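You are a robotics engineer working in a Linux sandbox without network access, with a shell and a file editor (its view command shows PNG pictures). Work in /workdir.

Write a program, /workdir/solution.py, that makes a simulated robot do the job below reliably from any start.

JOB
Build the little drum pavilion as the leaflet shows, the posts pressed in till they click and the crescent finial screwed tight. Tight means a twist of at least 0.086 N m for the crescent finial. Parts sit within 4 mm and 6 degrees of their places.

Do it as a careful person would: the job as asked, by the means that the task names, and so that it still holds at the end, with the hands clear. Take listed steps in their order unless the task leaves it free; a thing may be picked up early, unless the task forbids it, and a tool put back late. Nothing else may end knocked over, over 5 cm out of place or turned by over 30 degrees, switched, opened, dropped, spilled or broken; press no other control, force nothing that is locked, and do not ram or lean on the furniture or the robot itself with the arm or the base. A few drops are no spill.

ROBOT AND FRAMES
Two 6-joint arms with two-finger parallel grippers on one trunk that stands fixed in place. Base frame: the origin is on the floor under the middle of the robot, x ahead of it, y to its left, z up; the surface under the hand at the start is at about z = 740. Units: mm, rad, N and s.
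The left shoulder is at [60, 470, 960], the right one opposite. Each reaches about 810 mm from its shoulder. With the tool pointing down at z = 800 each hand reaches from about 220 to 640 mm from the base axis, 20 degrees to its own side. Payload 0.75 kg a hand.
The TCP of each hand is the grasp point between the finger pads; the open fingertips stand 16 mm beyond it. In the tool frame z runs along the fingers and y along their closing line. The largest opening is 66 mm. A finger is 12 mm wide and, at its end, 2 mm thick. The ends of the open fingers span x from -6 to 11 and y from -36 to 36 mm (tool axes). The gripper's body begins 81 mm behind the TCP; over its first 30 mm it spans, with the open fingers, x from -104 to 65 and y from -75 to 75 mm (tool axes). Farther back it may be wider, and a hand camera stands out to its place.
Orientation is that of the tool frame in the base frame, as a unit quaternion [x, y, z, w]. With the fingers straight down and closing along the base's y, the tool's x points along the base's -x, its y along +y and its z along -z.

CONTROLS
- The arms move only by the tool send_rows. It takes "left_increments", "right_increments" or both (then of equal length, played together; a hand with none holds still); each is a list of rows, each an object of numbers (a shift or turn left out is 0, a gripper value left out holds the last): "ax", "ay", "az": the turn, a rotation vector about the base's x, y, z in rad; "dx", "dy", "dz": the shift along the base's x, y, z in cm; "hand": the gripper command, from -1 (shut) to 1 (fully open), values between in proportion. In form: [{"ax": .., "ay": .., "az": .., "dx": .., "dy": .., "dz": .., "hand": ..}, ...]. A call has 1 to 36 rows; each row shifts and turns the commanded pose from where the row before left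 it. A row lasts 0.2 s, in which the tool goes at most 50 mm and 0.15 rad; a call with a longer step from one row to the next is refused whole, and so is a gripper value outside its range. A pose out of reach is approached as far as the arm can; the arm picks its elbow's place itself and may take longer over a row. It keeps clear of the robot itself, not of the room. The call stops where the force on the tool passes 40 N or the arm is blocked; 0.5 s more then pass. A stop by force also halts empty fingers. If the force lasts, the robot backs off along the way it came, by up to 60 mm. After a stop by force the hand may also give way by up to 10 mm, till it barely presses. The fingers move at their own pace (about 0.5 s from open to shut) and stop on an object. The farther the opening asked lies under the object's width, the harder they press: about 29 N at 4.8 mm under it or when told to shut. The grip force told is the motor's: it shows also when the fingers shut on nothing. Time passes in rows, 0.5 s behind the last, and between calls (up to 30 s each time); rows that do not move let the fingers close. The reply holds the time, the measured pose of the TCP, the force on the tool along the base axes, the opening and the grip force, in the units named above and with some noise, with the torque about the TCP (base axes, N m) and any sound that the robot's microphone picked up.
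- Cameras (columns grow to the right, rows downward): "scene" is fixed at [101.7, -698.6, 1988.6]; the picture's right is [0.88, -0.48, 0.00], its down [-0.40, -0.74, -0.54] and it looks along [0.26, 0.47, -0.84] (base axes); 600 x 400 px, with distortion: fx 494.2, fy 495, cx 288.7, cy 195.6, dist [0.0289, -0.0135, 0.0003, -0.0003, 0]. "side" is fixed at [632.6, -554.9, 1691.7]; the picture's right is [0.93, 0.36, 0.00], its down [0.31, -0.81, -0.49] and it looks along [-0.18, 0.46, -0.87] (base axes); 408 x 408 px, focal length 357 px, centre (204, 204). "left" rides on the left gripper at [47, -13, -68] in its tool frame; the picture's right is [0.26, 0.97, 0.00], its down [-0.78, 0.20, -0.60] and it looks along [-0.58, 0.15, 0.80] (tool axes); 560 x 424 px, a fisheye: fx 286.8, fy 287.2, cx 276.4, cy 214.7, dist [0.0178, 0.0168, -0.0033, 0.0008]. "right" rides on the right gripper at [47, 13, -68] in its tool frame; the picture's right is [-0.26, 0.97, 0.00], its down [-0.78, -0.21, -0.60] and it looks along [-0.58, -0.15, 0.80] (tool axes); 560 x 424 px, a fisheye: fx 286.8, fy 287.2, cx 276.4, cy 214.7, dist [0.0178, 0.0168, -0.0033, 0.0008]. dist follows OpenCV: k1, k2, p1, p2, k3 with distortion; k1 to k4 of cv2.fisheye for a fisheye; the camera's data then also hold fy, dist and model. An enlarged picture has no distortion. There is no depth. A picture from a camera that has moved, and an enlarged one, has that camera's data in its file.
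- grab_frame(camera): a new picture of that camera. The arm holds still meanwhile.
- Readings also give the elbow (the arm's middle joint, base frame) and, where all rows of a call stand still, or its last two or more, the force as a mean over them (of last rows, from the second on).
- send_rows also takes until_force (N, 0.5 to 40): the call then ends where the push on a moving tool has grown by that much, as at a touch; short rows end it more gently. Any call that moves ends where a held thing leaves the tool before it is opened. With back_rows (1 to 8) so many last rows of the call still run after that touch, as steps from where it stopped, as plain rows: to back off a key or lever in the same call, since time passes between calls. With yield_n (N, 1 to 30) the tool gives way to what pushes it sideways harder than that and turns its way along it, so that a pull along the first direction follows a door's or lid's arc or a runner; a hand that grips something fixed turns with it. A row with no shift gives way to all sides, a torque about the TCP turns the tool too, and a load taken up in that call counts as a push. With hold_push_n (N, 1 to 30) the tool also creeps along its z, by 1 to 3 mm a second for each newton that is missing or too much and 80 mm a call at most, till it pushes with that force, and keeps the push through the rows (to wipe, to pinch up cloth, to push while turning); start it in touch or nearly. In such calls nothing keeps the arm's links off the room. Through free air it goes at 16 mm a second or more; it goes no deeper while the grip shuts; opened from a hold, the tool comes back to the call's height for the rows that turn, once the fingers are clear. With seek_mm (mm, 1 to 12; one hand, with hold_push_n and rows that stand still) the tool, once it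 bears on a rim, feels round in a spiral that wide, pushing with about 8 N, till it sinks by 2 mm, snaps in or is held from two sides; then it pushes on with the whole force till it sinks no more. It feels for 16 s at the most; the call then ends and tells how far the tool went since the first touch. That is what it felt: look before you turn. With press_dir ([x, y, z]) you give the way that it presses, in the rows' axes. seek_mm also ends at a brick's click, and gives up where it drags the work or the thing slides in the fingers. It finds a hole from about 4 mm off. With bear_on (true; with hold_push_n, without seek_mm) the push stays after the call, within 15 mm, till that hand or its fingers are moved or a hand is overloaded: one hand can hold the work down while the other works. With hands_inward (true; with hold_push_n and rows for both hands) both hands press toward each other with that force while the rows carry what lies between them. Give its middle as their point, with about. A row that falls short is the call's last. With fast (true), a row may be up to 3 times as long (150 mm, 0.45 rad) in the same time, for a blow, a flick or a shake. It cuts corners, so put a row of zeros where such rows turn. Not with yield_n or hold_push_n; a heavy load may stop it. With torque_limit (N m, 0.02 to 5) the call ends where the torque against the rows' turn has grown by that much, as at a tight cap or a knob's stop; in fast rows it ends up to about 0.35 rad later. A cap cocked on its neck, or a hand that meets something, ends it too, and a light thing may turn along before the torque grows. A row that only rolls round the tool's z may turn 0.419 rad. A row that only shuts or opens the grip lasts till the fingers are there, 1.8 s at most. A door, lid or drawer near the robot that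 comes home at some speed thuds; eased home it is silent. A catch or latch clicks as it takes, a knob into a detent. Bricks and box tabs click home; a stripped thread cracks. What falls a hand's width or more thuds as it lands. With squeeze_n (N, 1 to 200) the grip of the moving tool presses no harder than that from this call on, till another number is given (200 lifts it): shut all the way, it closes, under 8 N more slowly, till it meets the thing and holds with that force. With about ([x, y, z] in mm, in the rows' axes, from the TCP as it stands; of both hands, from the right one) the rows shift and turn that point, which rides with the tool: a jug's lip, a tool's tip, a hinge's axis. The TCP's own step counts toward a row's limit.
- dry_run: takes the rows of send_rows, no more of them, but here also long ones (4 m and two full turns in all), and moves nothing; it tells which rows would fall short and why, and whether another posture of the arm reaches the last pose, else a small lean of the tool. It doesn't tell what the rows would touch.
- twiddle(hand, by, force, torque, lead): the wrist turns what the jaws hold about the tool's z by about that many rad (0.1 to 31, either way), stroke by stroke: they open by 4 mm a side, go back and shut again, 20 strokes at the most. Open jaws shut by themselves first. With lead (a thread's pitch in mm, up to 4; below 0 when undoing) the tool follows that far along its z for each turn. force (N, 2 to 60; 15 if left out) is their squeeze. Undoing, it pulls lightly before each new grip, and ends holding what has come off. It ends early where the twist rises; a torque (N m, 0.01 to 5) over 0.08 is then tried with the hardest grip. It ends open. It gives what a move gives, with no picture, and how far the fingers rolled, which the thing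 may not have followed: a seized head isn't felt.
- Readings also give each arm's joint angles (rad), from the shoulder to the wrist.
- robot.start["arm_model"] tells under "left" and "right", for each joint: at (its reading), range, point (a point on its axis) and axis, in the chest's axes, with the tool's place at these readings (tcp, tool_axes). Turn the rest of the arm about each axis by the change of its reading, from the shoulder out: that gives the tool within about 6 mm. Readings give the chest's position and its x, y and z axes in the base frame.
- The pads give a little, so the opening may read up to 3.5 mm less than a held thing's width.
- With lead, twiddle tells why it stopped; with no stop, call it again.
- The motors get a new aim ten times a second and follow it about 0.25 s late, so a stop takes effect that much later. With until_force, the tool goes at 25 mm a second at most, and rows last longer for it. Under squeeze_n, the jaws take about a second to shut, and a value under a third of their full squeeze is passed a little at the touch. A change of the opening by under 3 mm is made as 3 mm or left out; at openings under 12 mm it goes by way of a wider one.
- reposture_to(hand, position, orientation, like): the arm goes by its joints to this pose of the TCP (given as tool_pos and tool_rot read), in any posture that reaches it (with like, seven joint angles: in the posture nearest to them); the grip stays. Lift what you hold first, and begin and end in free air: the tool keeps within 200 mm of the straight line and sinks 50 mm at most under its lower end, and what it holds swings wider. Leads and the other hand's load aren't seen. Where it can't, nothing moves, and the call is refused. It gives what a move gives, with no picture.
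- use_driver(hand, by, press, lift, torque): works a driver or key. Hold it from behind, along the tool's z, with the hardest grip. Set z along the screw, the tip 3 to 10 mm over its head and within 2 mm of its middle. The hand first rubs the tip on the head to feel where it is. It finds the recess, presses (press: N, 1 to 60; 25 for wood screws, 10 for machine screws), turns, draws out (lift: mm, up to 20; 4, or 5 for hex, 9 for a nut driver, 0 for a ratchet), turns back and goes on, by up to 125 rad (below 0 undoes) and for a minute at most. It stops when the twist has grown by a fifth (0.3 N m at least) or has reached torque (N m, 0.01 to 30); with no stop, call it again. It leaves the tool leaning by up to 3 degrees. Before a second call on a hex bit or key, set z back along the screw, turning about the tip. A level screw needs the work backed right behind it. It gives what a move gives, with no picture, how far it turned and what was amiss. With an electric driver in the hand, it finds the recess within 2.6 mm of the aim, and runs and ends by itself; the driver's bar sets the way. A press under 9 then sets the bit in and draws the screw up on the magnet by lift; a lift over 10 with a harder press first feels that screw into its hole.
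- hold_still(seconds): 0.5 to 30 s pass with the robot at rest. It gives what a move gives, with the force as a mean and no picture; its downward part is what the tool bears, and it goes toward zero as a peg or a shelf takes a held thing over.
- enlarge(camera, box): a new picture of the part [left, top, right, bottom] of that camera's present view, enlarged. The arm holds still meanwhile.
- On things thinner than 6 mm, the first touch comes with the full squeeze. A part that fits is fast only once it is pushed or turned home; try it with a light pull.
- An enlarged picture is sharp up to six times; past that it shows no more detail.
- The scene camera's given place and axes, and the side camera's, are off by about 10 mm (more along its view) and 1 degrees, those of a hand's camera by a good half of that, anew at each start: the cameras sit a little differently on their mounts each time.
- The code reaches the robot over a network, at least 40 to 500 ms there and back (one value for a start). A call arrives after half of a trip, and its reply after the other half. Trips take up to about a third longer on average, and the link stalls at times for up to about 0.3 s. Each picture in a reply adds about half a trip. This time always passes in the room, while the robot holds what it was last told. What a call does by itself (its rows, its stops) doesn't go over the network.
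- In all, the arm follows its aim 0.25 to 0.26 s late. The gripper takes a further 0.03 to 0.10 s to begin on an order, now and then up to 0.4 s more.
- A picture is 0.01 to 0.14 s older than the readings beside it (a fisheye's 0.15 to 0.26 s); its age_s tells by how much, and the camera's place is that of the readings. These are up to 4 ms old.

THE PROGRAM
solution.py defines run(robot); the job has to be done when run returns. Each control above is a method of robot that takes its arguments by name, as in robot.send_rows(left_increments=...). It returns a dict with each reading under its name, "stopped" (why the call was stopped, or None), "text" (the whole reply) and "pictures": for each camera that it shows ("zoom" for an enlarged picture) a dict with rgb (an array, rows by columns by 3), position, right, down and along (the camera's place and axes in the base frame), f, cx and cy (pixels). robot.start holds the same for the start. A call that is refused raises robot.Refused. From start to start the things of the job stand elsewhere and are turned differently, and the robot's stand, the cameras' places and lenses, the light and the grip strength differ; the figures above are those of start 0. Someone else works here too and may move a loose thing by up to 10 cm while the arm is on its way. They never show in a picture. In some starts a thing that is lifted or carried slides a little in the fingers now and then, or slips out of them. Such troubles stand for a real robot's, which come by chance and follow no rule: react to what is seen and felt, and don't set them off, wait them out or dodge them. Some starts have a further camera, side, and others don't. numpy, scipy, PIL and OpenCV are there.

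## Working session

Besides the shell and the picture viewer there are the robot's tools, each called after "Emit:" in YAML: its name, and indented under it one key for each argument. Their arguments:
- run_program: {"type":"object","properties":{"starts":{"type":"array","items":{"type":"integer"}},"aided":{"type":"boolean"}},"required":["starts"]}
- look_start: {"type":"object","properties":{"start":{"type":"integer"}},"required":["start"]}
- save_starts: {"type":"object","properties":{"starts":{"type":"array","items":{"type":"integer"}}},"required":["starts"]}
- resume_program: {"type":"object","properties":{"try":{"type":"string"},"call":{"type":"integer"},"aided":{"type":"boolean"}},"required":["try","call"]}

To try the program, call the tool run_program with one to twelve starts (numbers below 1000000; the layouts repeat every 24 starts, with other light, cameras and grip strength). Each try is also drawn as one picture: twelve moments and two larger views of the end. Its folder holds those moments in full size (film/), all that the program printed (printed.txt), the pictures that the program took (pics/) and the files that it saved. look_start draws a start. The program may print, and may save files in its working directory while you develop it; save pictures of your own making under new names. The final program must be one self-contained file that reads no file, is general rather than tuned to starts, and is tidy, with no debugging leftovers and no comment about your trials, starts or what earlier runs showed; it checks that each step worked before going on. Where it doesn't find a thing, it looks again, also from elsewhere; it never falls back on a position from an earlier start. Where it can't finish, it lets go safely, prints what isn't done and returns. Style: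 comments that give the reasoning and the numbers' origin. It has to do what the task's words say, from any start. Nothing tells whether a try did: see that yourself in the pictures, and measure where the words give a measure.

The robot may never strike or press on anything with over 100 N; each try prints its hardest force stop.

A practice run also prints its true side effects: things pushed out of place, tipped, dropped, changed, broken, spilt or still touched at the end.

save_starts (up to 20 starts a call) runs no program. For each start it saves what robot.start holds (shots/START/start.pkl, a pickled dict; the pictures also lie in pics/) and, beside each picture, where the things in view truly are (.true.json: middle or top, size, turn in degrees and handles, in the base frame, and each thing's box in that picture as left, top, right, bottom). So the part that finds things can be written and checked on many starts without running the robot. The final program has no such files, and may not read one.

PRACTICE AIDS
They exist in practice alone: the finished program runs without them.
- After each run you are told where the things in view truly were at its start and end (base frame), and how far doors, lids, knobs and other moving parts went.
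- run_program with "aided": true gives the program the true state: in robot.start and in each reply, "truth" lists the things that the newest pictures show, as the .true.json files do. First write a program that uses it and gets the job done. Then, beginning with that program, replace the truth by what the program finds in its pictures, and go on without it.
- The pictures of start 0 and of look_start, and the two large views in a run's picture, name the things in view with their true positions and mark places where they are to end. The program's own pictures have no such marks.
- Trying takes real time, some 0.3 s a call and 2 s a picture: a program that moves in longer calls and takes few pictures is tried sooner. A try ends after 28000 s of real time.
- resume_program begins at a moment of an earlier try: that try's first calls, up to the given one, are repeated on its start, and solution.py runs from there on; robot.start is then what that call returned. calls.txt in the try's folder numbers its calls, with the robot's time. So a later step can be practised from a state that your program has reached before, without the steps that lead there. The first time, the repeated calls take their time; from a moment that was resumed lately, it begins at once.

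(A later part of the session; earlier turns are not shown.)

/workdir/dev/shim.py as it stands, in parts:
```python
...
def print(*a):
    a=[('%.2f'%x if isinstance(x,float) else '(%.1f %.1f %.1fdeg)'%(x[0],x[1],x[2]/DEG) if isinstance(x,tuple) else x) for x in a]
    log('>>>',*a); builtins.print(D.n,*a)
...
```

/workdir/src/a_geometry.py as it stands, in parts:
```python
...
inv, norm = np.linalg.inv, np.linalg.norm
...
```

Emit:
run_program:
  starts: [20,21,22,23,63,64,65,67,72,74,78,83]
  aided: false

```text
start 20: the program ran to its end; ended at 1210 s after 831 calls; force stops 0; side effects: none; picture: runs/039_start20/film.png
truly, at the start (base frame, mm): drum stand base middle [420.0, -28.0, 753.0], turned -98.0 degrees; drum cradle middle [427.0, 337.0, 783.0], turned -85.0 degrees; drum cradle middle [432.0, 277.0, 783.0], turned -85.0 degrees; little drum middle [322.0, 385.0, 772.0], turned -104.0 degrees; front plaque middle [322.0, 183.0, 768.0], turned -85.0 degrees; drum beater middle [437.0, 212.0, 785.0], turned -85.0 degrees; drum beater middle [441.0, 162.0, 785.0], turned -85.0 degrees; roof beam middle [304.0, -297.0, 754.0], turned 79.0 degrees; roof beam middle [343.0, -331.0, 754.0], turned -97.0 degrees; little roof middle [503.0, -339.0, 794.0], turned -106.0 degrees; little dome middle [373.0, -199.0, 758.0], turned 82.0 degrees; dark post middle [524.0, 349.0, 819.0], turned -85.0 degrees; dark post middle [528.0, 295.0, 819.0], turned -85.0 degrees; dark post middle [533.0, 240.0, 819.0], turned -85.0 degrees; dark post middle [537.0, 185.0, 819.0], turned -85.0 degrees; crescent finial middle [390.0, -387.0, 765.0], turned 83.0 degrees
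truly, at the end (base frame, mm): drum stand base middle [351.0, -19.0, 753.0], turned -90.0 degrees; drum cradle middle [352.0, 3.0, 787.0], turned -90.0 degrees; drum cradle middle [352.0, -43.0, 787.0], turned -90.0 degrees; little drum middle [352.0, -19.0, 835.0], turned 90.0 degrees; front plaque middle [292.0, -20.0, 772.0], turned -89.0 degrees; drum beater middle [290.0, 79.0, 789.0], turned -106.0 degrees; drum beater middle [292.0, -117.0, 789.0], turned -93.0 degrees; roof beam middle [387.0, -20.0, 885.0], turned 90.0 degrees; roof beam middle [316.0, -20.0, 885.0], turned -90.0 degrees; little roof middle [351.0, -21.0, 930.0], turned -91.0 degrees; little dome middle [351.0, -20.0, 954.0], turned -1.0 degrees; dark post middle [315.0, 55.0, 821.0], turned -135.0 degrees; dark post middle [387.0, 56.0, 821.0], turned -136.0 degrees; dark post middle [316.0, -95.0, 821.0], turned -169.0 degrees; dark post middle [388.0, -94.0, 821.0], turned -134.0 degrees; crescent finial middle [351.0, -21.0, 984.0], turned 71.0 degrees
put in a post: the post can't be lined up
the finial is tight: 0.17 N m

start 21: the program ran to its end; ended at 1460 s after 868 calls; force stops 0; side effects: none; picture: runs/039_start21/film.png
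truly, at the start (base frame, mm): drum stand base middle [431.0, -43.0, 753.0], turned 69.0 degrees; drum cradle middle [499.0, 325.0, 783.0], turned -90.0 degrees; drum cradle middle [499.0, 265.0, 783.0], turned -90.0 degrees; little drum middle [364.0, 385.0, 772.0], turned -101.0 degrees; front plaque middle [382.0, 180.0, 768.0], turned -90.0 degrees; drum beater middle [499.0, 200.0, 785.0], turned -90.0 degrees; drum beater middle [499.0, 150.0, 785.0], turned -90.0 degrees; roof beam middle [345.0, -404.0, 754.0], turned 110.0 degrees; roof beam middle [403.0, -326.0, 754.0], turned -90.0 degrees; little roof middle [566.0, -325.0, 794.0], turned -90.0 degrees; little dome middle [456.0, -276.0, 761.0], turned -90.0 degrees; dark post middle [597.0, 330.0, 819.0], turned -90.0 degrees; dark post middle [597.0, 275.0, 819.0], turned -90.0 degrees; dark post middle [597.0, 220.0, 819.0], turned -90.0 degrees; dark post middle [597.0, 165.0, 819.0], turned -90.0 degrees; crescent finial middle [440.0, -346.0, 765.0], turned -100.0 degrees
truly, at the end (base frame, mm): drum stand base middle [364.0, -19.0, 753.0], turned -99.0 degrees; drum cradle middle [368.0, 4.0, 787.0], turned -99.0 degrees; drum cradle middle [361.0, -41.0, 787.0], turned -99.0 degrees; little drum middle [365.0, -19.0, 835.0], turned 81.0 degrees; front plaque middle [305.0, -10.0, 772.0], turned -99.0 degrees; drum beater middle [321.0, 88.0, 789.0], turned -115.0 degrees; drum beater middle [290.0, -105.0, 789.0], turned -121.0 degrees; roof beam middle [399.0, -25.0, 885.0], turned 80.0 degrees; roof beam middle [329.0, -13.0, 885.0], turned 80.0 degrees; little roof middle [364.0, -18.0, 930.0], turned -101.0 degrees; little dome middle [363.0, -18.0, 954.0], turned -34.0 degrees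; dark post middle [340.0, 61.0, 821.0], turned -129.0 degrees; dark post middle [411.0, 50.0, 821.0], turned 126.0 degrees; dark post middle [317.0, -87.0, 821.0], turned -128.0 degrees; dark post middle [388.0, -98.0, 821.0], turned -141.0 degrees; crescent finial middle [364.0, -18.0, 984.0], turned -122.0 degrees
the finial is tight: 0.17 N m

start 22: the program ran to its end; ended at 1449 s after 849 calls; force stops 0; side effects: none; picture: runs/039_start22/film.png
truly, at the start (base frame, mm): drum stand base middle [401.0, -68.0, 753.0], turned 13.0 degrees; drum cradle middle [450.0, 275.0, 783.0], turned -90.0 degrees; drum cradle middle [450.0, 215.0, 783.0], turned -90.0 degrees; little drum middle [337.0, 475.0, 767.0], turned 180.0 degrees; front plaque middle [332.0, 130.0, 768.0], turned -90.0 degrees; drum beater middle [450.0, 150.0, 785.0], turned -90.0 degrees; drum beater middle [450.0, 100.0, 785.0], turned -90.0 degrees; roof beam middle [292.0, -278.0, 754.0], turned -81.0 degrees; roof beam middle [354.0, -380.0, 754.0], turned -87.0 degrees; little roof middle [516.0, -372.0, 794.0], turned -87.0 degrees; little dome middle [406.0, -294.0, 761.0], turned 84.0 degrees; dark post middle [547.0, 280.0, 819.0], turned -90.0 degrees; dark post middle [547.0, 225.0, 819.0], turned -90.0 degrees; dark post middle [547.0, 170.0, 819.0], turned -90.0 degrees; dark post middle [547.0, 115.0, 819.0], turned -90.0 degrees; crescent finial middle [429.0, -398.0, 765.0], turned -67.0 degrees
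truly, at the end (base frame, mm): drum stand base middle [353.0, -84.0, 753.0], turned -122.0 degrees; drum cradle middle [366.0, -65.0, 787.0], turned -122.0 degrees; drum cradle middle [341.0, -104.0, 787.0], turned -122.0 degrees; little drum middle [354.0, -85.0, 835.0], turned 58.0 degrees; front plaque middle [303.0, -52.0, 772.0], turned -122.0 degrees; drum beater middle [354.0, 31.0, 789.0], turned -107.0 degrees; drum beater middle [251.0, -136.0, 789.0], turned -140.0 degrees; roof beam middle [384.0, -103.0, 885.0], turned -123.0 degrees; roof beam middle [323.0, -64.0, 885.0], turned -123.0 degrees; little roof middle [353.0, -84.0, 930.0], turned -124.0 degrees; little dome middle [354.0, -83.0, 954.0], turned 112.0 degrees; dark post middle [363.0, -1.0, 821.0], turned -137.0 degrees; dark post middle [424.0, -40.0, 821.0], turned -152.0 degrees; dark post middle [283.0, -129.0, 821.0], turned -137.0 degrees; dark post middle [344.0, -167.0, 821.0], turned -152.0 degrees; crescent finial middle [353.0, -84.0, 984.0], turned 32.0 degrees
keep the drum from rolling: the left arm was stopped: stopped in row 8 (left hand): the held thing left the tool; the commanded pose is now the measured one
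the finial is tight: 0.18 N m

start 23: the program ran to its end; ended at 1458 s after 817 calls; force stops 0; side effects: none; picture: runs/039_start23/film.png
truly, at the start (base frame, mm): drum stand base middle [421.0, 50.0, 753.0], turned -22.0 degrees; drum cradle middle [470.0, 445.0, 783.0], turned -94.0 degrees; drum cradle middle [466.0, 385.0, 783.0], turned -94.0 degrees; little drum middle [409.0, 427.0, 775.0], turned 87.0 degrees; front plaque middle [343.0, 309.0, 768.0], turned -94.0 degrees; drum beater middle [461.0, 321.0, 785.0], turned -94.0 degrees; drum beater middle [458.0, 271.0, 785.0], turned -94.0 degrees; roof beam middle [299.0, -295.0, 754.0], turned 90.0 degrees; roof beam middle [341.0, -238.0, 754.0], turned -87.0 degrees; little roof middle [503.0, -230.0, 794.0], turned -87.0 degrees; little dome middle [396.0, -139.0, 761.0], turned 102.0 degrees; dark post middle [568.0, 444.0, 819.0], turned -94.0 degrees; dark post middle [564.0, 389.0, 819.0], turned -94.0 degrees; dark post middle [560.0, 334.0, 819.0], turned -94.0 degrees; dark post middle [556.0, 279.0, 819.0], turned -94.0 degrees; crescent finial middle [398.0, -222.0, 765.0], turned -41.0 degrees
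truly, at the end (base frame, mm): drum stand base middle [359.0, 52.0, 753.0], turned -88.0 degrees; drum cradle middle [359.0, 75.0, 787.0], turned -88.0 degrees; drum cradle middle [361.0, 29.0, 787.0], turned -88.0 degrees; little drum middle [360.0, 52.0, 835.0], turned 92.0 degrees; front plaque middle [300.0, 50.0, 772.0], turned -88.0 degrees; drum beater middle [297.0, 148.0, 789.0], turned -137.0 degrees; drum beater middle [302.0, -47.0, 789.0], turned -131.0 degrees; roof beam middle [395.0, 54.0, 885.0], turned 91.0 degrees; roof beam middle [323.0, 52.0, 885.0], turned -89.0 degrees; little roof middle [359.0, 53.0, 930.0], turned -90.0 degrees; little dome middle [360.0, 53.0, 954.0], turned 21.0 degrees; dark post middle [321.0, 126.0, 821.0], turned -149.0 degrees; dark post middle [393.0, 128.0, 821.0], turned 135.0 degrees; dark post middle [326.0, -24.0, 821.0], turned -134.0 degrees; dark post middle [398.0, -22.0, 821.0], turned 166.0 degrees; crescent finial middle [359.0, 53.0, 984.0], turned -109.0 degrees
the finial is tight: 0.18 N m

start 63: the program ran to its end; ended at 1173 s after 801 calls; force stops 0; side effects: none; picture: runs/039_start63/film.png
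truly, at the start (base frame, mm): drum stand base middle [447.0, 16.0, 753.0], turned -90.0 degrees; drum cradle middle [500.0, 383.0, 783.0], turned -87.0 degrees; drum cradle middle [503.0, 323.0, 783.0], turned -87.0 degrees; little drum middle [329.0, 369.0, 774.0], turned 111.0 degrees; front plaque middle [390.0, 232.0, 768.0], turned -87.0 degrees; drum beater middle [506.0, 258.0, 785.0], turned -87.0 degrees; drum beater middle [509.0, 208.0, 785.0], turned -87.0 degrees; roof beam middle [343.0, -287.0, 754.0], turned -89.0 degrees; roof beam middle [395.0, -286.0, 754.0], turned -89.0 degrees; little roof middle [558.0, -282.0, 794.0], turned -89.0 degrees; little dome middle [447.0, -235.0, 761.0], turned -89.0 degrees; dark post middle [597.0, 393.0, 819.0], turned -87.0 degrees; dark post middle [600.0, 338.0, 819.0], turned -87.0 degrees; dark post middle [603.0, 283.0, 819.0], turned -87.0 degrees; dark post middle [606.0, 228.0, 819.0], turned -87.0 degrees; crescent finial middle [455.0, -289.0, 765.0], turned -65.0 degrees
truly, at the end (base frame, mm): drum stand base middle [365.0, 12.0, 753.0], turned -90.0 degrees; drum cradle middle [365.0, 35.0, 787.0], turned -90.0 degrees; drum cradle middle [365.0, -12.0, 787.0], turned -90.0 degrees; little drum middle [365.0, 10.0, 835.0], turned 90.0 degrees; front plaque middle [305.0, 12.0, 772.0], turned -90.0 degrees; drum beater middle [304.0, 111.0, 789.0], turned -121.0 degrees; drum beater middle [304.0, -86.0, 789.0], turned -104.0 degrees; roof beam middle [401.0, 11.0, 885.0], turned 89.0 degrees; roof beam middle [329.0, 13.0, 885.0], turned -90.0 degrees; little roof middle [364.0, 13.0, 930.0], turned -91.0 degrees; little dome middle [364.0, 13.0, 954.0], turned -77.0 degrees; dark post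 middle [329.0, 87.0, 821.0], turned -135.0 degrees; dark post middle [401.0, 87.0, 821.0], turned -120.0 degrees; dark post middle [329.0, -63.0, 821.0], turned -135.0 degrees; dark post middle [401.0, -63.0, 821.0], turned -165.0 degrees; crescent finial middle [364.0, 13.0, 984.0], turned -96.0 degrees
keep the drum from rolling: the left arm was stopped: stopped in row 7 (left hand): the held thing left the tool; the commanded pose is now the measured one
the finial is tight: 0.17 N m

start 64: the program ran to its end; ended at 1151 s after 773 calls; force stops 0; side effects: none; picture: runs/039_start64/film.png
truly, at the start (base frame, mm): drum stand base middle [442.0, 62.0, 753.0], turned -102.0 degrees; drum cradle middle [476.0, 448.0, 783.0], turned -100.0 degrees; drum cradle middle [465.0, 389.0, 783.0], turned -100.0 degrees; little drum middle [304.0, 422.0, 774.0], turned -98.0 degrees; front plaque middle [335.0, 326.0, 768.0], turned -100.0 degrees; drum beater middle [454.0, 325.0, 785.0], turned -100.0 degrees; drum beater middle [445.0, 275.0, 785.0], turned -100.0 degrees; roof beam middle [302.0, -230.0, 754.0], turned -90.0 degrees; roof beam middle [354.0, -230.0, 754.0], turned -90.0 degrees; little roof middle [560.0, -314.0, 792.0], turned 84.0 degrees; little dome middle [403.0, -114.0, 761.0], turned -80.0 degrees; dark post middle [573.0, 436.0, 819.0], turned -100.0 degrees; dark post middle [563.0, 381.0, 819.0], turned -100.0 degrees; dark post middle [554.0, 327.0, 819.0], turned -100.0 degrees; dark post middle [544.0, 273.0, 819.0], turned -100.0 degrees; crescent finial middle [407.0, -280.0, 765.0], turned 90.0 degrees
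truly, at the end (base frame, mm): drum stand base middle [355.0, 73.0, 753.0], turned -90.0 degrees; drum cradle middle [356.0, 97.0, 787.0], turned -90.0 degrees; drum cradle middle [356.0, 50.0, 787.0], turned -90.0 degrees; little drum middle [356.0, 71.0, 835.0], turned -90.0 degrees; front plaque middle [297.0, 72.0, 772.0], turned -90.0 degrees; drum beater middle [295.0, 172.0, 789.0], turned -135.0 degrees; drum beater middle [295.0, -24.0, 789.0], turned -136.0 degrees; roof beam middle [391.0, 73.0, 885.0], turned -90.0 degrees; roof beam middle [319.0, 73.0, 885.0], turned 90.0 degrees; little roof middle [355.0, 73.0, 930.0], turned 89.0 degrees; little dome middle [356.0, 73.0, 954.0], turned -85.0 degrees; dark post middle [319.0, 148.0, 821.0], turned -150.0 degrees; dark post middle [391.0, 148.0, 821.0], turned 136.0 degrees; dark post middle [320.0, -2.0, 821.0], turned -164.0 degrees; dark post middle [392.0, -2.0, 821.0], turned 166.0 degrees; crescent finial middle [355.0, 73.0, 984.0], turned 69.0 degrees
the finial is tight: 0.17 N m

start 65: the program ran to its end; ended at 1334 s after 776 calls; force stops 0; side effects: none; picture: runs/039_start65/film.png
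truly, at the start (base frame, mm): drum stand base middle [418.0, -82.0, 753.0], turned -98.0 degrees; drum cradle middle [517.0, 285.0, 783.0], turned -89.0 degrees; drum cradle middle [519.0, 225.0, 783.0], turned -89.0 degrees; little drum middle [405.0, 258.0, 774.0], turned -89.0 degrees; front plaque middle [403.0, 138.0, 768.0], turned -89.0 degrees; drum beater middle [520.0, 160.0, 785.0], turned -89.0 degrees; drum beater middle [521.0, 110.0, 785.0], turned -89.0 degrees; roof beam middle [348.0, -339.0, 754.0], turned 91.0 degrees; roof beam middle [394.0, -401.0, 754.0], turned -103.0 degrees; little roof middle [563.0, -391.0, 794.0], turned -95.0 degrees; little dome middle [419.0, -243.0, 758.0], turned 161.0 degrees; dark post middle [615.0, 292.0, 819.0], turned -89.0 degrees; dark post middle [616.0, 237.0, 819.0], turned -89.0 degrees; dark post middle [617.0, 182.0, 819.0], turned -89.0 degrees; dark post middle [618.0, 127.0, 819.0], turned -89.0 degrees; crescent finial middle [459.0, -355.0, 765.0], turned -124.0 degrees
truly, at the end (base frame, mm): drum stand base middle [373.0, -64.0, 753.0], turned -102.0 degrees; drum cradle middle [378.0, -42.0, 787.0], turned -102.0 degrees; drum cradle middle [369.0, -87.0, 787.0], turned -102.0 degrees; little drum middle [374.0, -64.0, 835.0], turned -102.0 degrees; front plaque middle [314.0, -52.0, 772.0], turned -102.0 degrees; drum beater middle [334.0, 44.0, 789.0], turned -117.0 degrees; drum beater middle [294.0, -147.0, 789.0], turned -104.0 degrees; roof beam middle [338.0, -57.0, 885.0], turned 78.0 degrees; roof beam middle [408.0, -71.0, 885.0], turned -102.0 degrees; little roof middle [373.0, -65.0, 930.0], turned -103.0 degrees; little dome middle [373.0, -64.0, 954.0], turned 64.0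 degrees; dark post middle [353.0, 17.0, 821.0], turned -132.0 degrees; dark post middle [423.0, 2.0, 821.0], turned 155.0 degrees; dark post middle [323.0, -130.0, 821.0], turned -116.0 degrees; dark post middle [393.0, -145.0, 821.0], turned -131.0 degrees; crescent finial middle [373.0, -65.0, 984.0], turned -121.0 degrees
the finial is tight: 0.17 N m

start 67: the program ran to its end; ended at 1175 s after 808 calls; force stops 0; side effects: none; picture: runs/039_start67/film.png
truly, at the start (base frame, mm): drum stand base middle [496.0, 74.0, 753.0], turned 156.0 degrees; drum cradle middle [571.0, 436.0, 783.0], turned -85.0 degrees; drum cradle middle [576.0, 376.0, 783.0], turned -85.0 degrees; little drum middle [436.0, 460.0, 774.0], turned -22.0 degrees; front plaque middle [466.0, 281.0, 768.0], turned -85.0 degrees; drum beater middle [582.0, 311.0, 785.0], turned -85.0 degrees; drum beater middle [586.0, 261.0, 785.0], turned -85.0 degrees; roof beam middle [392.0, -188.0, 754.0], turned -95.0 degrees; roof beam middle [444.0, -193.0, 754.0], turned -95.0 degrees; little roof middle [606.0, -208.0, 794.0], turned -95.0 degrees; little dome middle [506.0, -128.0, 761.0], turned 17.0 degrees; dark post middle [668.0, 449.0, 819.0], turned -85.0 degrees; dark post middle [673.0, 394.0, 819.0], turned -85.0 degrees; dark post middle [677.0, 339.0, 819.0], turned -85.0 degrees; dark post middle [682.0, 284.0, 819.0], turned -85.0 degrees; crescent finial middle [492.0, -248.0, 765.0], turned 85.0 degrees
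truly, at the end (base frame, mm): drum stand base middle [419.0, 76.0, 753.0], turned -122.0 degrees; drum cradle middle [432.0, 95.0, 787.0], turned -122.0 degrees; drum cradle middle [407.0, 56.0, 787.0], turned -122.0 degrees; little drum middle [419.0, 75.0, 835.0], turned -122.0 degrees; front plaque middle [369.0, 108.0, 772.0], turned -122.0 degrees; drum beater middle [421.0, 191.0, 789.0], turned -107.0 degrees; drum beater middle [316.0, 25.0, 789.0], turned -137.0 degrees; roof beam middle [388.0, 95.0, 885.0], turned -122.0 degrees; roof beam middle [449.0, 56.0, 885.0], turned 57.0 degrees; little roof middle [418.0, 75.0, 930.0], turned -123.0 degrees; little dome middle [418.0, 76.0, 954.0], turned -2.0 degrees; dark post middle [428.0, 158.0, 821.0], turned -142.0 degrees; dark post middle [489.0, 120.0, 821.0], turned 118.0 degrees; dark post middle [349.0, 31.0, 821.0], turned -87.0 degrees; dark post middle [410.0, -7.0, 821.0], turned -137.0 degrees; crescent finial middle [418.0, 75.0, 984.0], turned 35.0 degrees
the finial is tight: 0.17 N m

start 72: the program ran to its end; ended at 1357 s after 848 calls; force stops 0; side effects: none; picture: runs/039_start72/film.png
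truly, at the start (base frame, mm): drum stand base middle [420.0, -99.0, 753.0], turned 165.0 degrees; drum cradle middle [506.0, 283.0, 783.0], turned -80.0 degrees; drum cradle middle [516.0, 223.0, 783.0], turned -80.0 degrees; little drum middle [419.0, 442.0, 767.0], turned 17.0 degrees; front plaque middle [414.0, 120.0, 768.0], turned -80.0 degrees; drum beater middle [526.0, 159.0, 785.0], turned -80.0 degrees; drum beater middle [535.0, 110.0, 785.0], turned -80.0 degrees; roof beam middle [352.0, -380.0, 754.0], turned -90.0 degrees; roof beam middle [404.0, -380.0, 754.0], turned -90.0 degrees; little roof middle [567.0, -380.0, 794.0], turned -90.0 degrees; little dome middle [429.0, -242.0, 758.0], turned -168.0 degrees; dark post middle [601.0, 304.0, 819.0], turned -80.0 degrees; dark post middle [610.0, 249.0, 819.0], turned -80.0 degrees; dark post middle [619.0, 195.0, 819.0], turned -80.0 degrees; dark post middle [628.0, 141.0, 819.0], turned -80.0 degrees; crescent finial middle [452.0, -392.0, 765.0], turned 115.0 degrees
truly, at the end (base frame, mm): drum stand base middle [374.0, -88.0, 753.0], turned -108.0 degrees; drum cradle middle [382.0, -66.0, 787.0], turned -108.0 degrees; drum cradle middle [368.0, -110.0, 787.0], turned -108.0 degrees; little drum middle [375.0, -88.0, 835.0], turned -108.0 degrees; front plaque middle [318.0, -70.0, 772.0], turned -108.0 degrees; drum beater middle [348.0, 25.0, 789.0], turned -108.0 degrees; drum beater middle [287.0, -163.0, 789.0], turned -94.0 degrees; roof beam middle [408.0, -100.0, 885.0], turned -109.0 degrees; roof beam middle [340.0, -77.0, 885.0], turned -109.0 degrees; little roof middle [374.0, -87.0, 930.0], turned -110.0 degrees; little dome middle [374.0, -87.0, 954.0], turned 79.0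 degrees; dark post middle [363.0, -5.0, 821.0], turned -123.0 degrees; dark post middle [432.0, -28.0, 821.0], turned 147.0 degrees; dark post middle [316.0, -148.0, 821.0], turned -124.0 degrees; dark post middle [385.0, -170.0, 821.0], turned -122.0 degrees; crescent finial middle [374.0, -87.0, 984.0], turned 51.0 degrees
set the base in reach: the base isn't where it was
the finial is tight: 0.17 N m

start 74: the program ran to its end; ended at 1148 s after 773 calls; force stops 0; side effects: none; picture: runs/039_start74/film.png
truly, at the start (base frame, mm): drum stand base middle [443.0, 46.0, 753.0], turned -11.0 degrees; drum cradle middle [485.0, 380.0, 783.0], turned -94.0 degrees; drum cradle middle [481.0, 320.0, 783.0], turned -94.0 degrees; little drum middle [371.0, 362.0, 774.0], turned -94.0 degrees; front plaque middle [359.0, 243.0, 768.0], turned -94.0 degrees; drum beater middle [477.0, 255.0, 785.0], turned -94.0 degrees; drum beater middle [474.0, 205.0, 785.0], turned -94.0 degrees; roof beam middle [353.0, -217.0, 754.0], turned -107.0 degrees; roof beam middle [399.0, -249.0, 754.0], turned -94.0 degrees; little roof middle [562.0, -260.0, 794.0], turned -94.0 degrees; little dome middle [455.0, -202.0, 761.0], turned -94.0 degrees; dark post middle [583.0, 379.0, 819.0], turned -94.0 degrees; dark post middle [579.0, 324.0, 819.0], turned -94.0 degrees; dark post middle [576.0, 269.0, 819.0], turned -94.0 degrees; dark post middle [572.0, 214.0, 819.0], turned -94.0 degrees; crescent finial middle [448.0, -302.0, 765.0], turned 86.0 degrees
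truly, at the end (base frame, mm): drum stand base middle [358.0, 32.0, 753.0], turned -109.0 degrees; drum cradle middle [366.0, 54.0, 787.0], turned -109.0 degrees; drum cradle middle [351.0, 11.0, 787.0], turned -109.0 degrees; little drum middle [359.0, 32.0, 835.0], turned -109.0 degrees; front plaque middle [302.0, 52.0, 772.0], turned -109.0 degrees; drum beater middle [333.0, 145.0, 789.0], turned -109.0 degrees; drum beater middle [268.0, -40.0, 789.0], turned -138.0 degrees; roof beam middle [392.0, 21.0, 885.0], turned -110.0 degrees; roof beam middle [324.0, 45.0, 885.0], turned -110.0 degrees; little roof middle [358.0, 33.0, 930.0], turned -111.0 degrees; little dome middle [358.0, 33.0, 954.0], turned -91.0 degrees; dark post middle [349.0, 115.0, 821.0], turned -154.0 degrees; dark post middle [417.0, 91.0, 821.0], turned -21.0 degrees; dark post middle [299.0, -27.0, 821.0], turned -124.0 degrees; dark post middle [367.0, -50.0, 821.0], turned -169.0 degrees; crescent finial middle [358.0, 33.0, 984.0], turned 46.0 degrees
the finial is tight: 0.17 N m

start 78: the program ran to its end; ended at 1277 s after 820 calls; force stops 0; side effects: none; picture: runs/039_start78/film.png
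truly, at the start (base frame, mm): drum stand base middle [484.0, 83.0, 753.0], turned 16.0 degrees; drum cradle middle [512.0, 481.0, 783.0], turned -82.0 degrees; drum cradle middle [520.0, 422.0, 783.0], turned -82.0 degrees; little drum middle [404.0, 441.0, 774.0], turned -82.0 degrees; front plaque middle [416.0, 321.0, 768.0], turned -82.0 degrees; drum beater middle [529.0, 357.0, 785.0], turned -82.0 degrees; drum beater middle [536.0, 308.0, 785.0], turned -82.0 degrees; roof beam middle [359.0, -184.0, 754.0], turned 81.0 degrees; roof beam middle [398.0, -188.0, 754.0], turned -92.0 degrees; little roof middle [561.0, -193.0, 794.0], turned -92.0 degrees; little dome middle [462.0, -85.0, 761.0], turned -69.0 degrees; dark post middle [608.0, 499.0, 819.0], turned -82.0 degrees; dark post middle [616.0, 445.0, 819.0], turned -82.0 degrees; dark post middle [623.0, 390.0, 819.0], turned -82.0 degrees; dark post middle [631.0, 336.0, 819.0], turned -82.0 degrees; crescent finial middle [456.0, -227.0, 765.0], turned -4.0 degrees
truly, at the end (base frame, mm): drum stand base middle [379.0, 94.0, 753.0], turned -110.0 degrees; drum cradle middle [387.0, 115.0, 787.0], turned -110.0 degrees; drum cradle middle [371.0, 73.0, 787.0], turned -110.0 degrees; little drum middle [379.0, 95.0, 835.0], turned -110.0 degrees; front plaque middle [323.0, 114.0, 772.0], turned -110.0 degrees; drum beater middle [355.0, 208.0, 789.0], turned -124.0 degrees; drum beater middle [289.0, 22.0, 789.0], turned -138.0 degrees; roof beam middle [345.0, 107.0, 885.0], turned 70.0 degrees; roof beam middle [412.0, 82.0, 885.0], turned -110.0 degrees; little roof middle [379.0, 95.0, 930.0], turned -111.0 degrees; little dome middle [378.0, 95.0, 954.0], turned -89.0 degrees; dark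 post middle [370.0, 177.0, 821.0], turned -154.0 degrees; dark post middle [438.0, 153.0, 821.0], turned -4.0 degrees; dark post middle [319.0, 36.0, 821.0], turned -125.0 degrees; dark post middle [387.0, 11.0, 821.0], turned -168.0 degrees; crescent finial middle [379.0, 95.0, 984.0], turned 45.0 degrees
the finial is tight: 0.19 N m

start 83: the program ran to its end; ended at 1325 s after 868 calls; force stops 0; side effects: none; picture: runs/039_start83/film.png
truly, at the start (base frame, mm): drum stand base middle [445.0, -46.0, 753.0], turned 146.0 degrees; drum cradle middle [459.0, 332.0, 783.0], turned -89.0 degrees; drum cradle middle [460.0, 272.0, 783.0], turned -89.0 degrees; little drum middle [330.0, 369.0, 774.0], turned -140.0 degrees; front plaque middle [345.0, 185.0, 768.0], turned -89.0 degrees; drum beater middle [462.0, 207.0, 785.0], turned -89.0 degrees; drum beater middle [463.0, 157.0, 785.0], turned -89.0 degrees; roof beam middle [286.0, -317.0, 754.0], turned 100.0 degrees; roof beam middle [342.0, -341.0, 754.0], turned -88.0 degrees; little roof middle [505.0, -335.0, 794.0], turned -88.0 degrees; little dome middle [393.0, -289.0, 761.0], turned -88.0 degrees; dark post middle [556.0, 339.0, 819.0], turned -89.0 degrees; dark post middle [557.0, 284.0, 819.0], turned -89.0 degrees; dark post middle [559.0, 229.0, 819.0], turned -89.0 degrees; dark post middle [560.0, 174.0, 819.0], turned -89.0 degrees; crescent finial middle [393.0, -330.0, 765.0], turned 1.0 degrees
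truly, at the end (base frame, mm): drum stand base middle [348.0, -8.0, 753.0], turned -90.0 degrees; drum cradle middle [349.0, 15.0, 787.0], turned -91.0 degrees; drum cradle middle [348.0, -32.0, 787.0], turned -91.0 degrees; little drum middle [348.0, -10.0, 835.0], turned 89.0 degrees; front plaque middle [288.0, -8.0, 772.0], turned -90.0 degrees; drum beater middle [288.0, 90.0, 789.0], turned -124.0 degrees; drum beater middle [287.0, -105.0, 789.0], turned -106.0 degrees; roof beam middle [384.0, -8.0, 885.0], turned 89.0 degrees; roof beam middle [312.0, -8.0, 885.0], turned -91.0 degrees; little roof middle [348.0, -9.0, 930.0], turned -92.0 degrees; little dome middle [347.0, -8.0, 954.0], turned -89.0 degrees; dark post middle [312.0, 67.0, 821.0], turned -135.0 degrees; dark post middle [384.0, 67.0, 821.0], turned -135.0 degrees; dark post middle [311.0, -83.0, 821.0], turned 177.0 degrees; dark post middle [383.0, -83.0, 821.0], turned -136.0 degrees; crescent finial middle [348.0, -9.0, 984.0], turned 64.0 degrees
the finial is tight: 0.20 N m
```

```bash
cd /workdir && ls runs/039_start22 && ls runs/039_start22/film && ls runs/039_start22/pics | wc -l && cat dev/final.py | head -50; for s in 22 63; do grep -n "left the tool" runs/039_start$s/calls.txt | cut -c1-400; done; grep -c -i "thud\|crack" runs/039_start*/calls.txt; head -c 600 runs/039_start22/calls.txt
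```

```text
calls.txt
film
film.png
pics
printed.txt
solution.py
00_0s.png
01_41s.png
02_93s.png
03_141s.png
04_235s.png
05_333s.png
06_513s.png
07_707s.png
08_875s.png
09_1025s.png
10_1268s.png
11_1449s.png
726
import pickle,glob,sys,numpy as np
SE={'cradle':[(23,0),(-23,0)],'drum':[(0,0)],'plaque':[(0,-59)],'beater':[(98,-60),(-98,-60)],'post':[(75*a,36*b) for a in(1,-1) for b in(1,-1)],'beam':[(0,36),(0,-36)],'roof':[(0,0)],'dome':[(0,0)],'finial':[(0,0)]}
for f in sorted(glob.glob('runs/%s/rec.pkl'%sys.argv[1])):
    rec=pickle.load(open(f,'rb')); res={}
    T=[r['truth'] for n,k,r in rec if isinstance(r,dict) and r.get('truth')][-8:]
    for t in T:
        b=[x for x in t if x['name'].endswith('base')]
        if not b: continue
        b=b[0]; a=np.radians(b['yaw']); R=np.array([[np.cos(a),np.sin(a)],[-np.sin(a),np.cos(a)]])
        for x in t:
            k=x['name'].split()[-1]
            if k in SE:
                p=R@(np.array(x['centre'][:2])-b['centre'][:2]); d=np.linalg.norm(np.array(SE[k])-p,axis=1); res[k,d.argmin()]=(d.min(),x['tilt'])
    n=open(f.replace('rec.pkl','out.txt')).read().count('wait/balance')
    print(f.split('/')[1],' '.join('%s %.1f/%d'%(k[:4],max(v[0] for kk,v in res.items() if kk[0]==k),max(v[1] for kk,v in res.items() if kk[0]==k)) for k in SE if any(kk[0]==k for kk in res)),'releases',n)
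runs/039_start20/calls.txt:0
runs/039_start21/calls.txt:0
runs/039_start22/calls.txt:0
runs/039_start23/calls.txt:0
runs/039_start63/calls.txt:0
runs/039_start64/calls.txt:0
runs/039_start65/calls.txt:0
runs/039_start67/calls.txt:0
runs/039_start72/calls.txt:0
runs/039_start74/calls.txt:0
runs/039_start78/calls.txt:0
runs/039_start83/calls.txt:0
1 0.9 s reposture_to
2 4.0 s send_rows
3 5.0 s reposture_to
4 5.3 s grab_frame
5 5.9 s enlarge
6 7.2 s reposture_to
7 10.1 s send_rows
8 11.1 s reposture_to
9 11.3 s grab_frame
10 11.9 s enlarge
11 15.2 s send_rows
12 15.5 s enlarge
13 18.2 s enlarge
14 21.5 s send_rows
15 21.8 s enlarge
16 26.1 s send_rows
17 26.3 s enlarge
18 33.7 s enlarge
19 37.5 s enlarge
20 41.0 s send_rows
21 41.3 s enlarge
22 45.0 s send_rows
23 45.3 s enlarge
24 47.5 s enlarge
25 49.5 s enlarge
26 51.9 s enlarge
27 52.9 s enlarge
28 55.1 s enlarge
29 58.1 s enlarge
30 61.5 s reposture_to
31 65.4 s send_rows
32 65.7 s 
```

View /workdir/runs/039_start22/film.png

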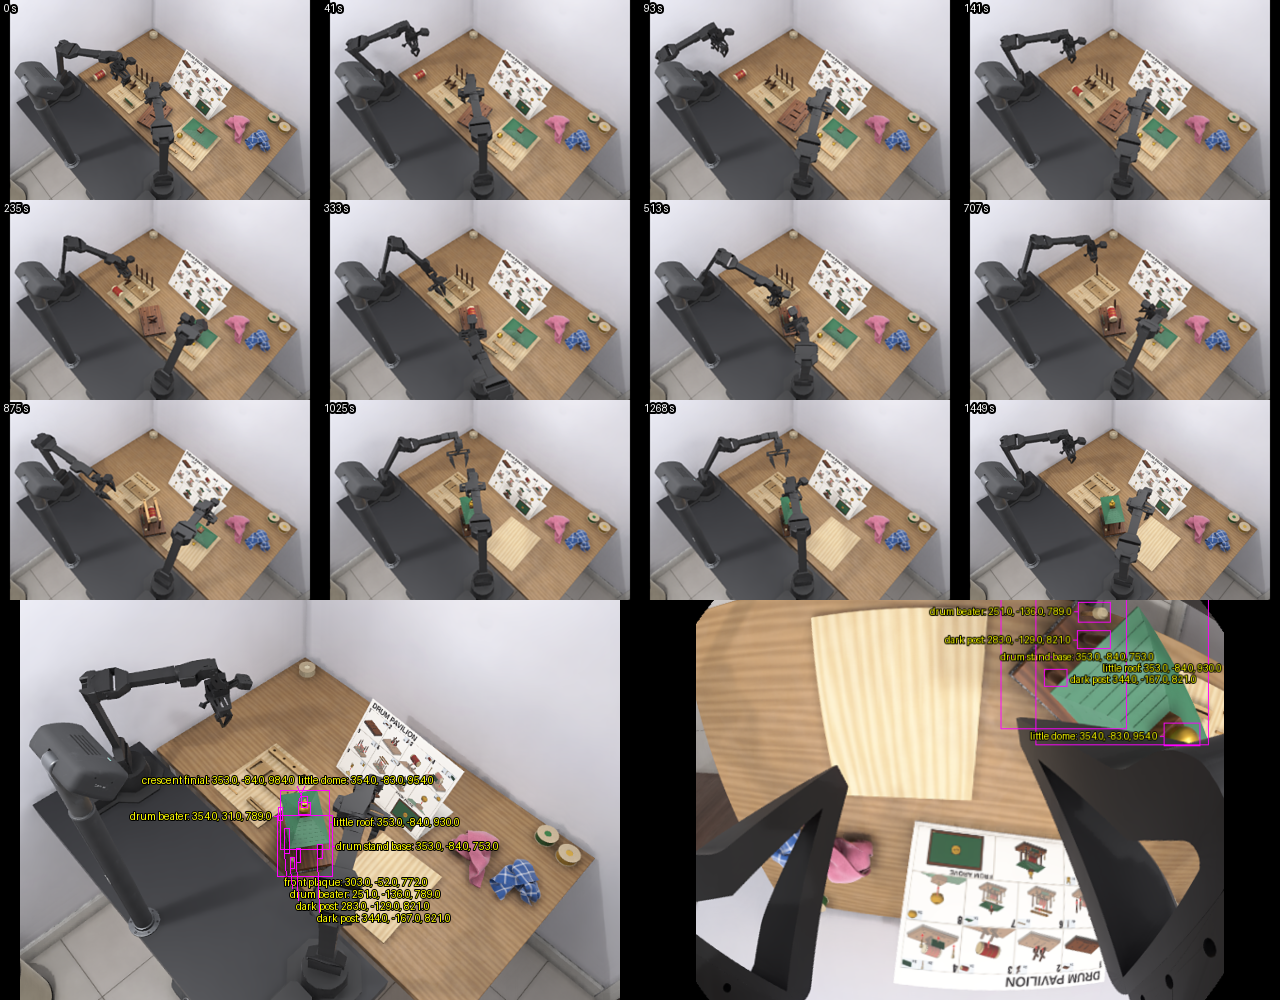

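```bash
cd /workdir && cat > tmp/m39.py <<'E'
import numpy as np
# base, 2 cradles, drum, plaque, 2 beaters, 2 beams, roof, dome, 4 posts, finial: x,y,yaw
D={20:"351,-19,-90 352,3,-90 352,-43,-90 352,-19,90 292,-20,-89 290,79 292,-117 387,-20,90 316,-20,-90 351,-21,-91 351,-20 315,55 387,56 316,-95 388,-94 351,-21",
21:"364,-19,-99 368,4,-99 361,-41,-99 365,-19,81 305,-10,-99 321,88 290,-105 399,-25,80 329,-13,80 364,-18,-101 363,-18 340,61 411,50 317,-87 388,-98 364,-18",
22:"353,-84,-122 366,-65,-122 341,-104,-122 354,-85,58 303,-52,-122 354,31 251,-136 384,-103,-123 323,-64,-123 353,-84,-124 354,-83 363,-1 424,-40 283,-129 344,-167 353,-84",
23:"359,52,-88 359,75,-88 361,29,-88 360,52,92 300,50,-88 297,148 302,-47 395,54,91 323,52,-89 359,53,-90 360,53 321,126 393,128 326,-24 398,-22 359,53",
63:"365,12,-90 365,35,-90 365,-12,-90 365,10,90 305,12,-90 304,111 304,-86 401,11,89 329,13,-90 364,13,-91 364,13 329,87 401,87 329,-63 401,-63 364,13",
64:"355,73,-90 356,97,-90 356,50,-90 356,71,-90 297,72,-90 295,172 295,-24 391,73,-90 319,73,90 355,73,89 356,73 319,148 391,148 320,-2 392,-2 355,73",
65:"373,-64,-102 378,-42,-102 369,-87,-102 374,-64,-102 314,-52,-102 334,44 294,-147 338,-57,78 408,-71,-102 373,-65,-103 373,-64 353,17 423,2 323,-130 393,-145 373,-65",
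67:"419,76,-122 432,95,-122 407,56,-122 419,75,-122 369,108,-122 421,191 316,25 388,95,-122 449,56,57 418,75,-123 418,76 428,158 489,120 349,31 410,-7 418,75",
72:"374,-88,-108 382,-66,-108 368,-110,-108 375,-88,-108 318,-70,-108 348,25 287,-163 408,-100,-109 340,-77,-109 374,-87,-110 374,-87 363,-5 432,-28 316,-148 385,-170 374,-87",
74:"358,32,-109 366,54,-109 351,11,-109 359,32,-109 302,52,-109 333,145 268,-40 392,21,-110 324,45,-110 358,33,-111 358,33 349,115 417,91 299,-27 367,-50 358,33",
78:"379,94,-110 387,115,-110 371,73,-110 379,95,-110 323,114,-110 355,208 289,22 345,107,70 412,82,-110 379,95,-111 378,95 370,177 438,153 319,36 387,11 379,95",
83:"348,-8,-90 349,15,-91 348,-32,-91 348,-10,89 288,-8,-90 288,90 287,-105 384,-8,89 312,-8,-91 348,-9,-92 347,-8 312,67 384,67 311,-83 383,-83 348,-9"}
SE={'cradle':[(23,0),(-23,0)],'drum':[(0,0)],'plaque':[(0,-59)],'beater':[(98,-60),(-98,-60)],'post':[(75*a,36*b) for a in(1,-1) for b in(1,-1)],'beam':[(0,36),(0,-36)],'roof':[(0,0)],'dome':[(0,0)],'finial':[(0,0)]}
N=['cradle']*2+['drum','plaque']+['beater']*2+['beam']*2+['roof','dome']+['post']*4+['finial']
for s,t in D.items():
    v=[list(map(float,x.split(','))) for x in t.split()];b=v[0];a=np.radians(b[2]);R=np.array([[np.cos(a),np.sin(a)],[-np.sin(a),np.cos(a)]])
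    e=[(np.linalg.norm(np.array(SE[k])-R@(np.array(p[:2])-b[:2]),axis=1).min(),k) for k,p in zip(N,v[1:])]
    y=[(abs((p[2]-b[2]+90)%180-90),k) for k,p in zip(N,v[1:]) if len(p)==3]
    print(s,'%.1f mm %s'%max(e),'%.0f deg %s'%max(y))
E
python3 tmp/m39.py; ls runs/039_start63/pics | tail -12
python3 - <<'E'
import glob,cv2,numpy as np
rows=[]
for s in (20,21,22,23,63,64,65,67,72,74,78,83):
    f=sorted(glob.glob(f'/workdir/runs/039_start{s}/pics/*.png'))+sorted(glob.glob(f'/workdir/runs/039_start{s}/pics/*.jpg'))
    ims=[cv2.resize(cv2.imread(x),(200,200),interpolation=cv2.INTER_AREA) for x in f[-8:]]
    r=np.hstack(ims);cv2.putText(r,str(s),(4,20),0,.7,(0,255,255),2);rows.append(r)
cv2.imwrite('/workdir/tmp/end39a.png',np.vstack(rows[:6]));cv2.imwrite('/workdir/tmp/end39b.png',np.vstack(rows[6:]))
E
```

```text
20 2.0 mm roof 1 deg roof
21 1.5 mm beater 2 deg roof
22 1.4 mm drum 2 deg roof
23 1.4 mm dome 2 deg roof
63 2.0 mm drum 1 deg roof
64 2.2 mm drum 1 deg roof
65 1.3 mm plaque 1 deg roof
67 1.4 mm roof 1 deg roof
72 1.5 mm beater 2 deg roof
74 1.8 mm beater 2 deg roof
78 1.8 mm beater 1 deg roof
83 2.0 mm drum 2 deg roof
850_zoom.json
850_zoom.png
851_zoom.json
851_zoom.png
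852_zoom.json
852_zoom.png
853_zoom.json
853_zoom.png
856_zoom.json
856_zoom.png
857_zoom.json
857_zoom.png
```

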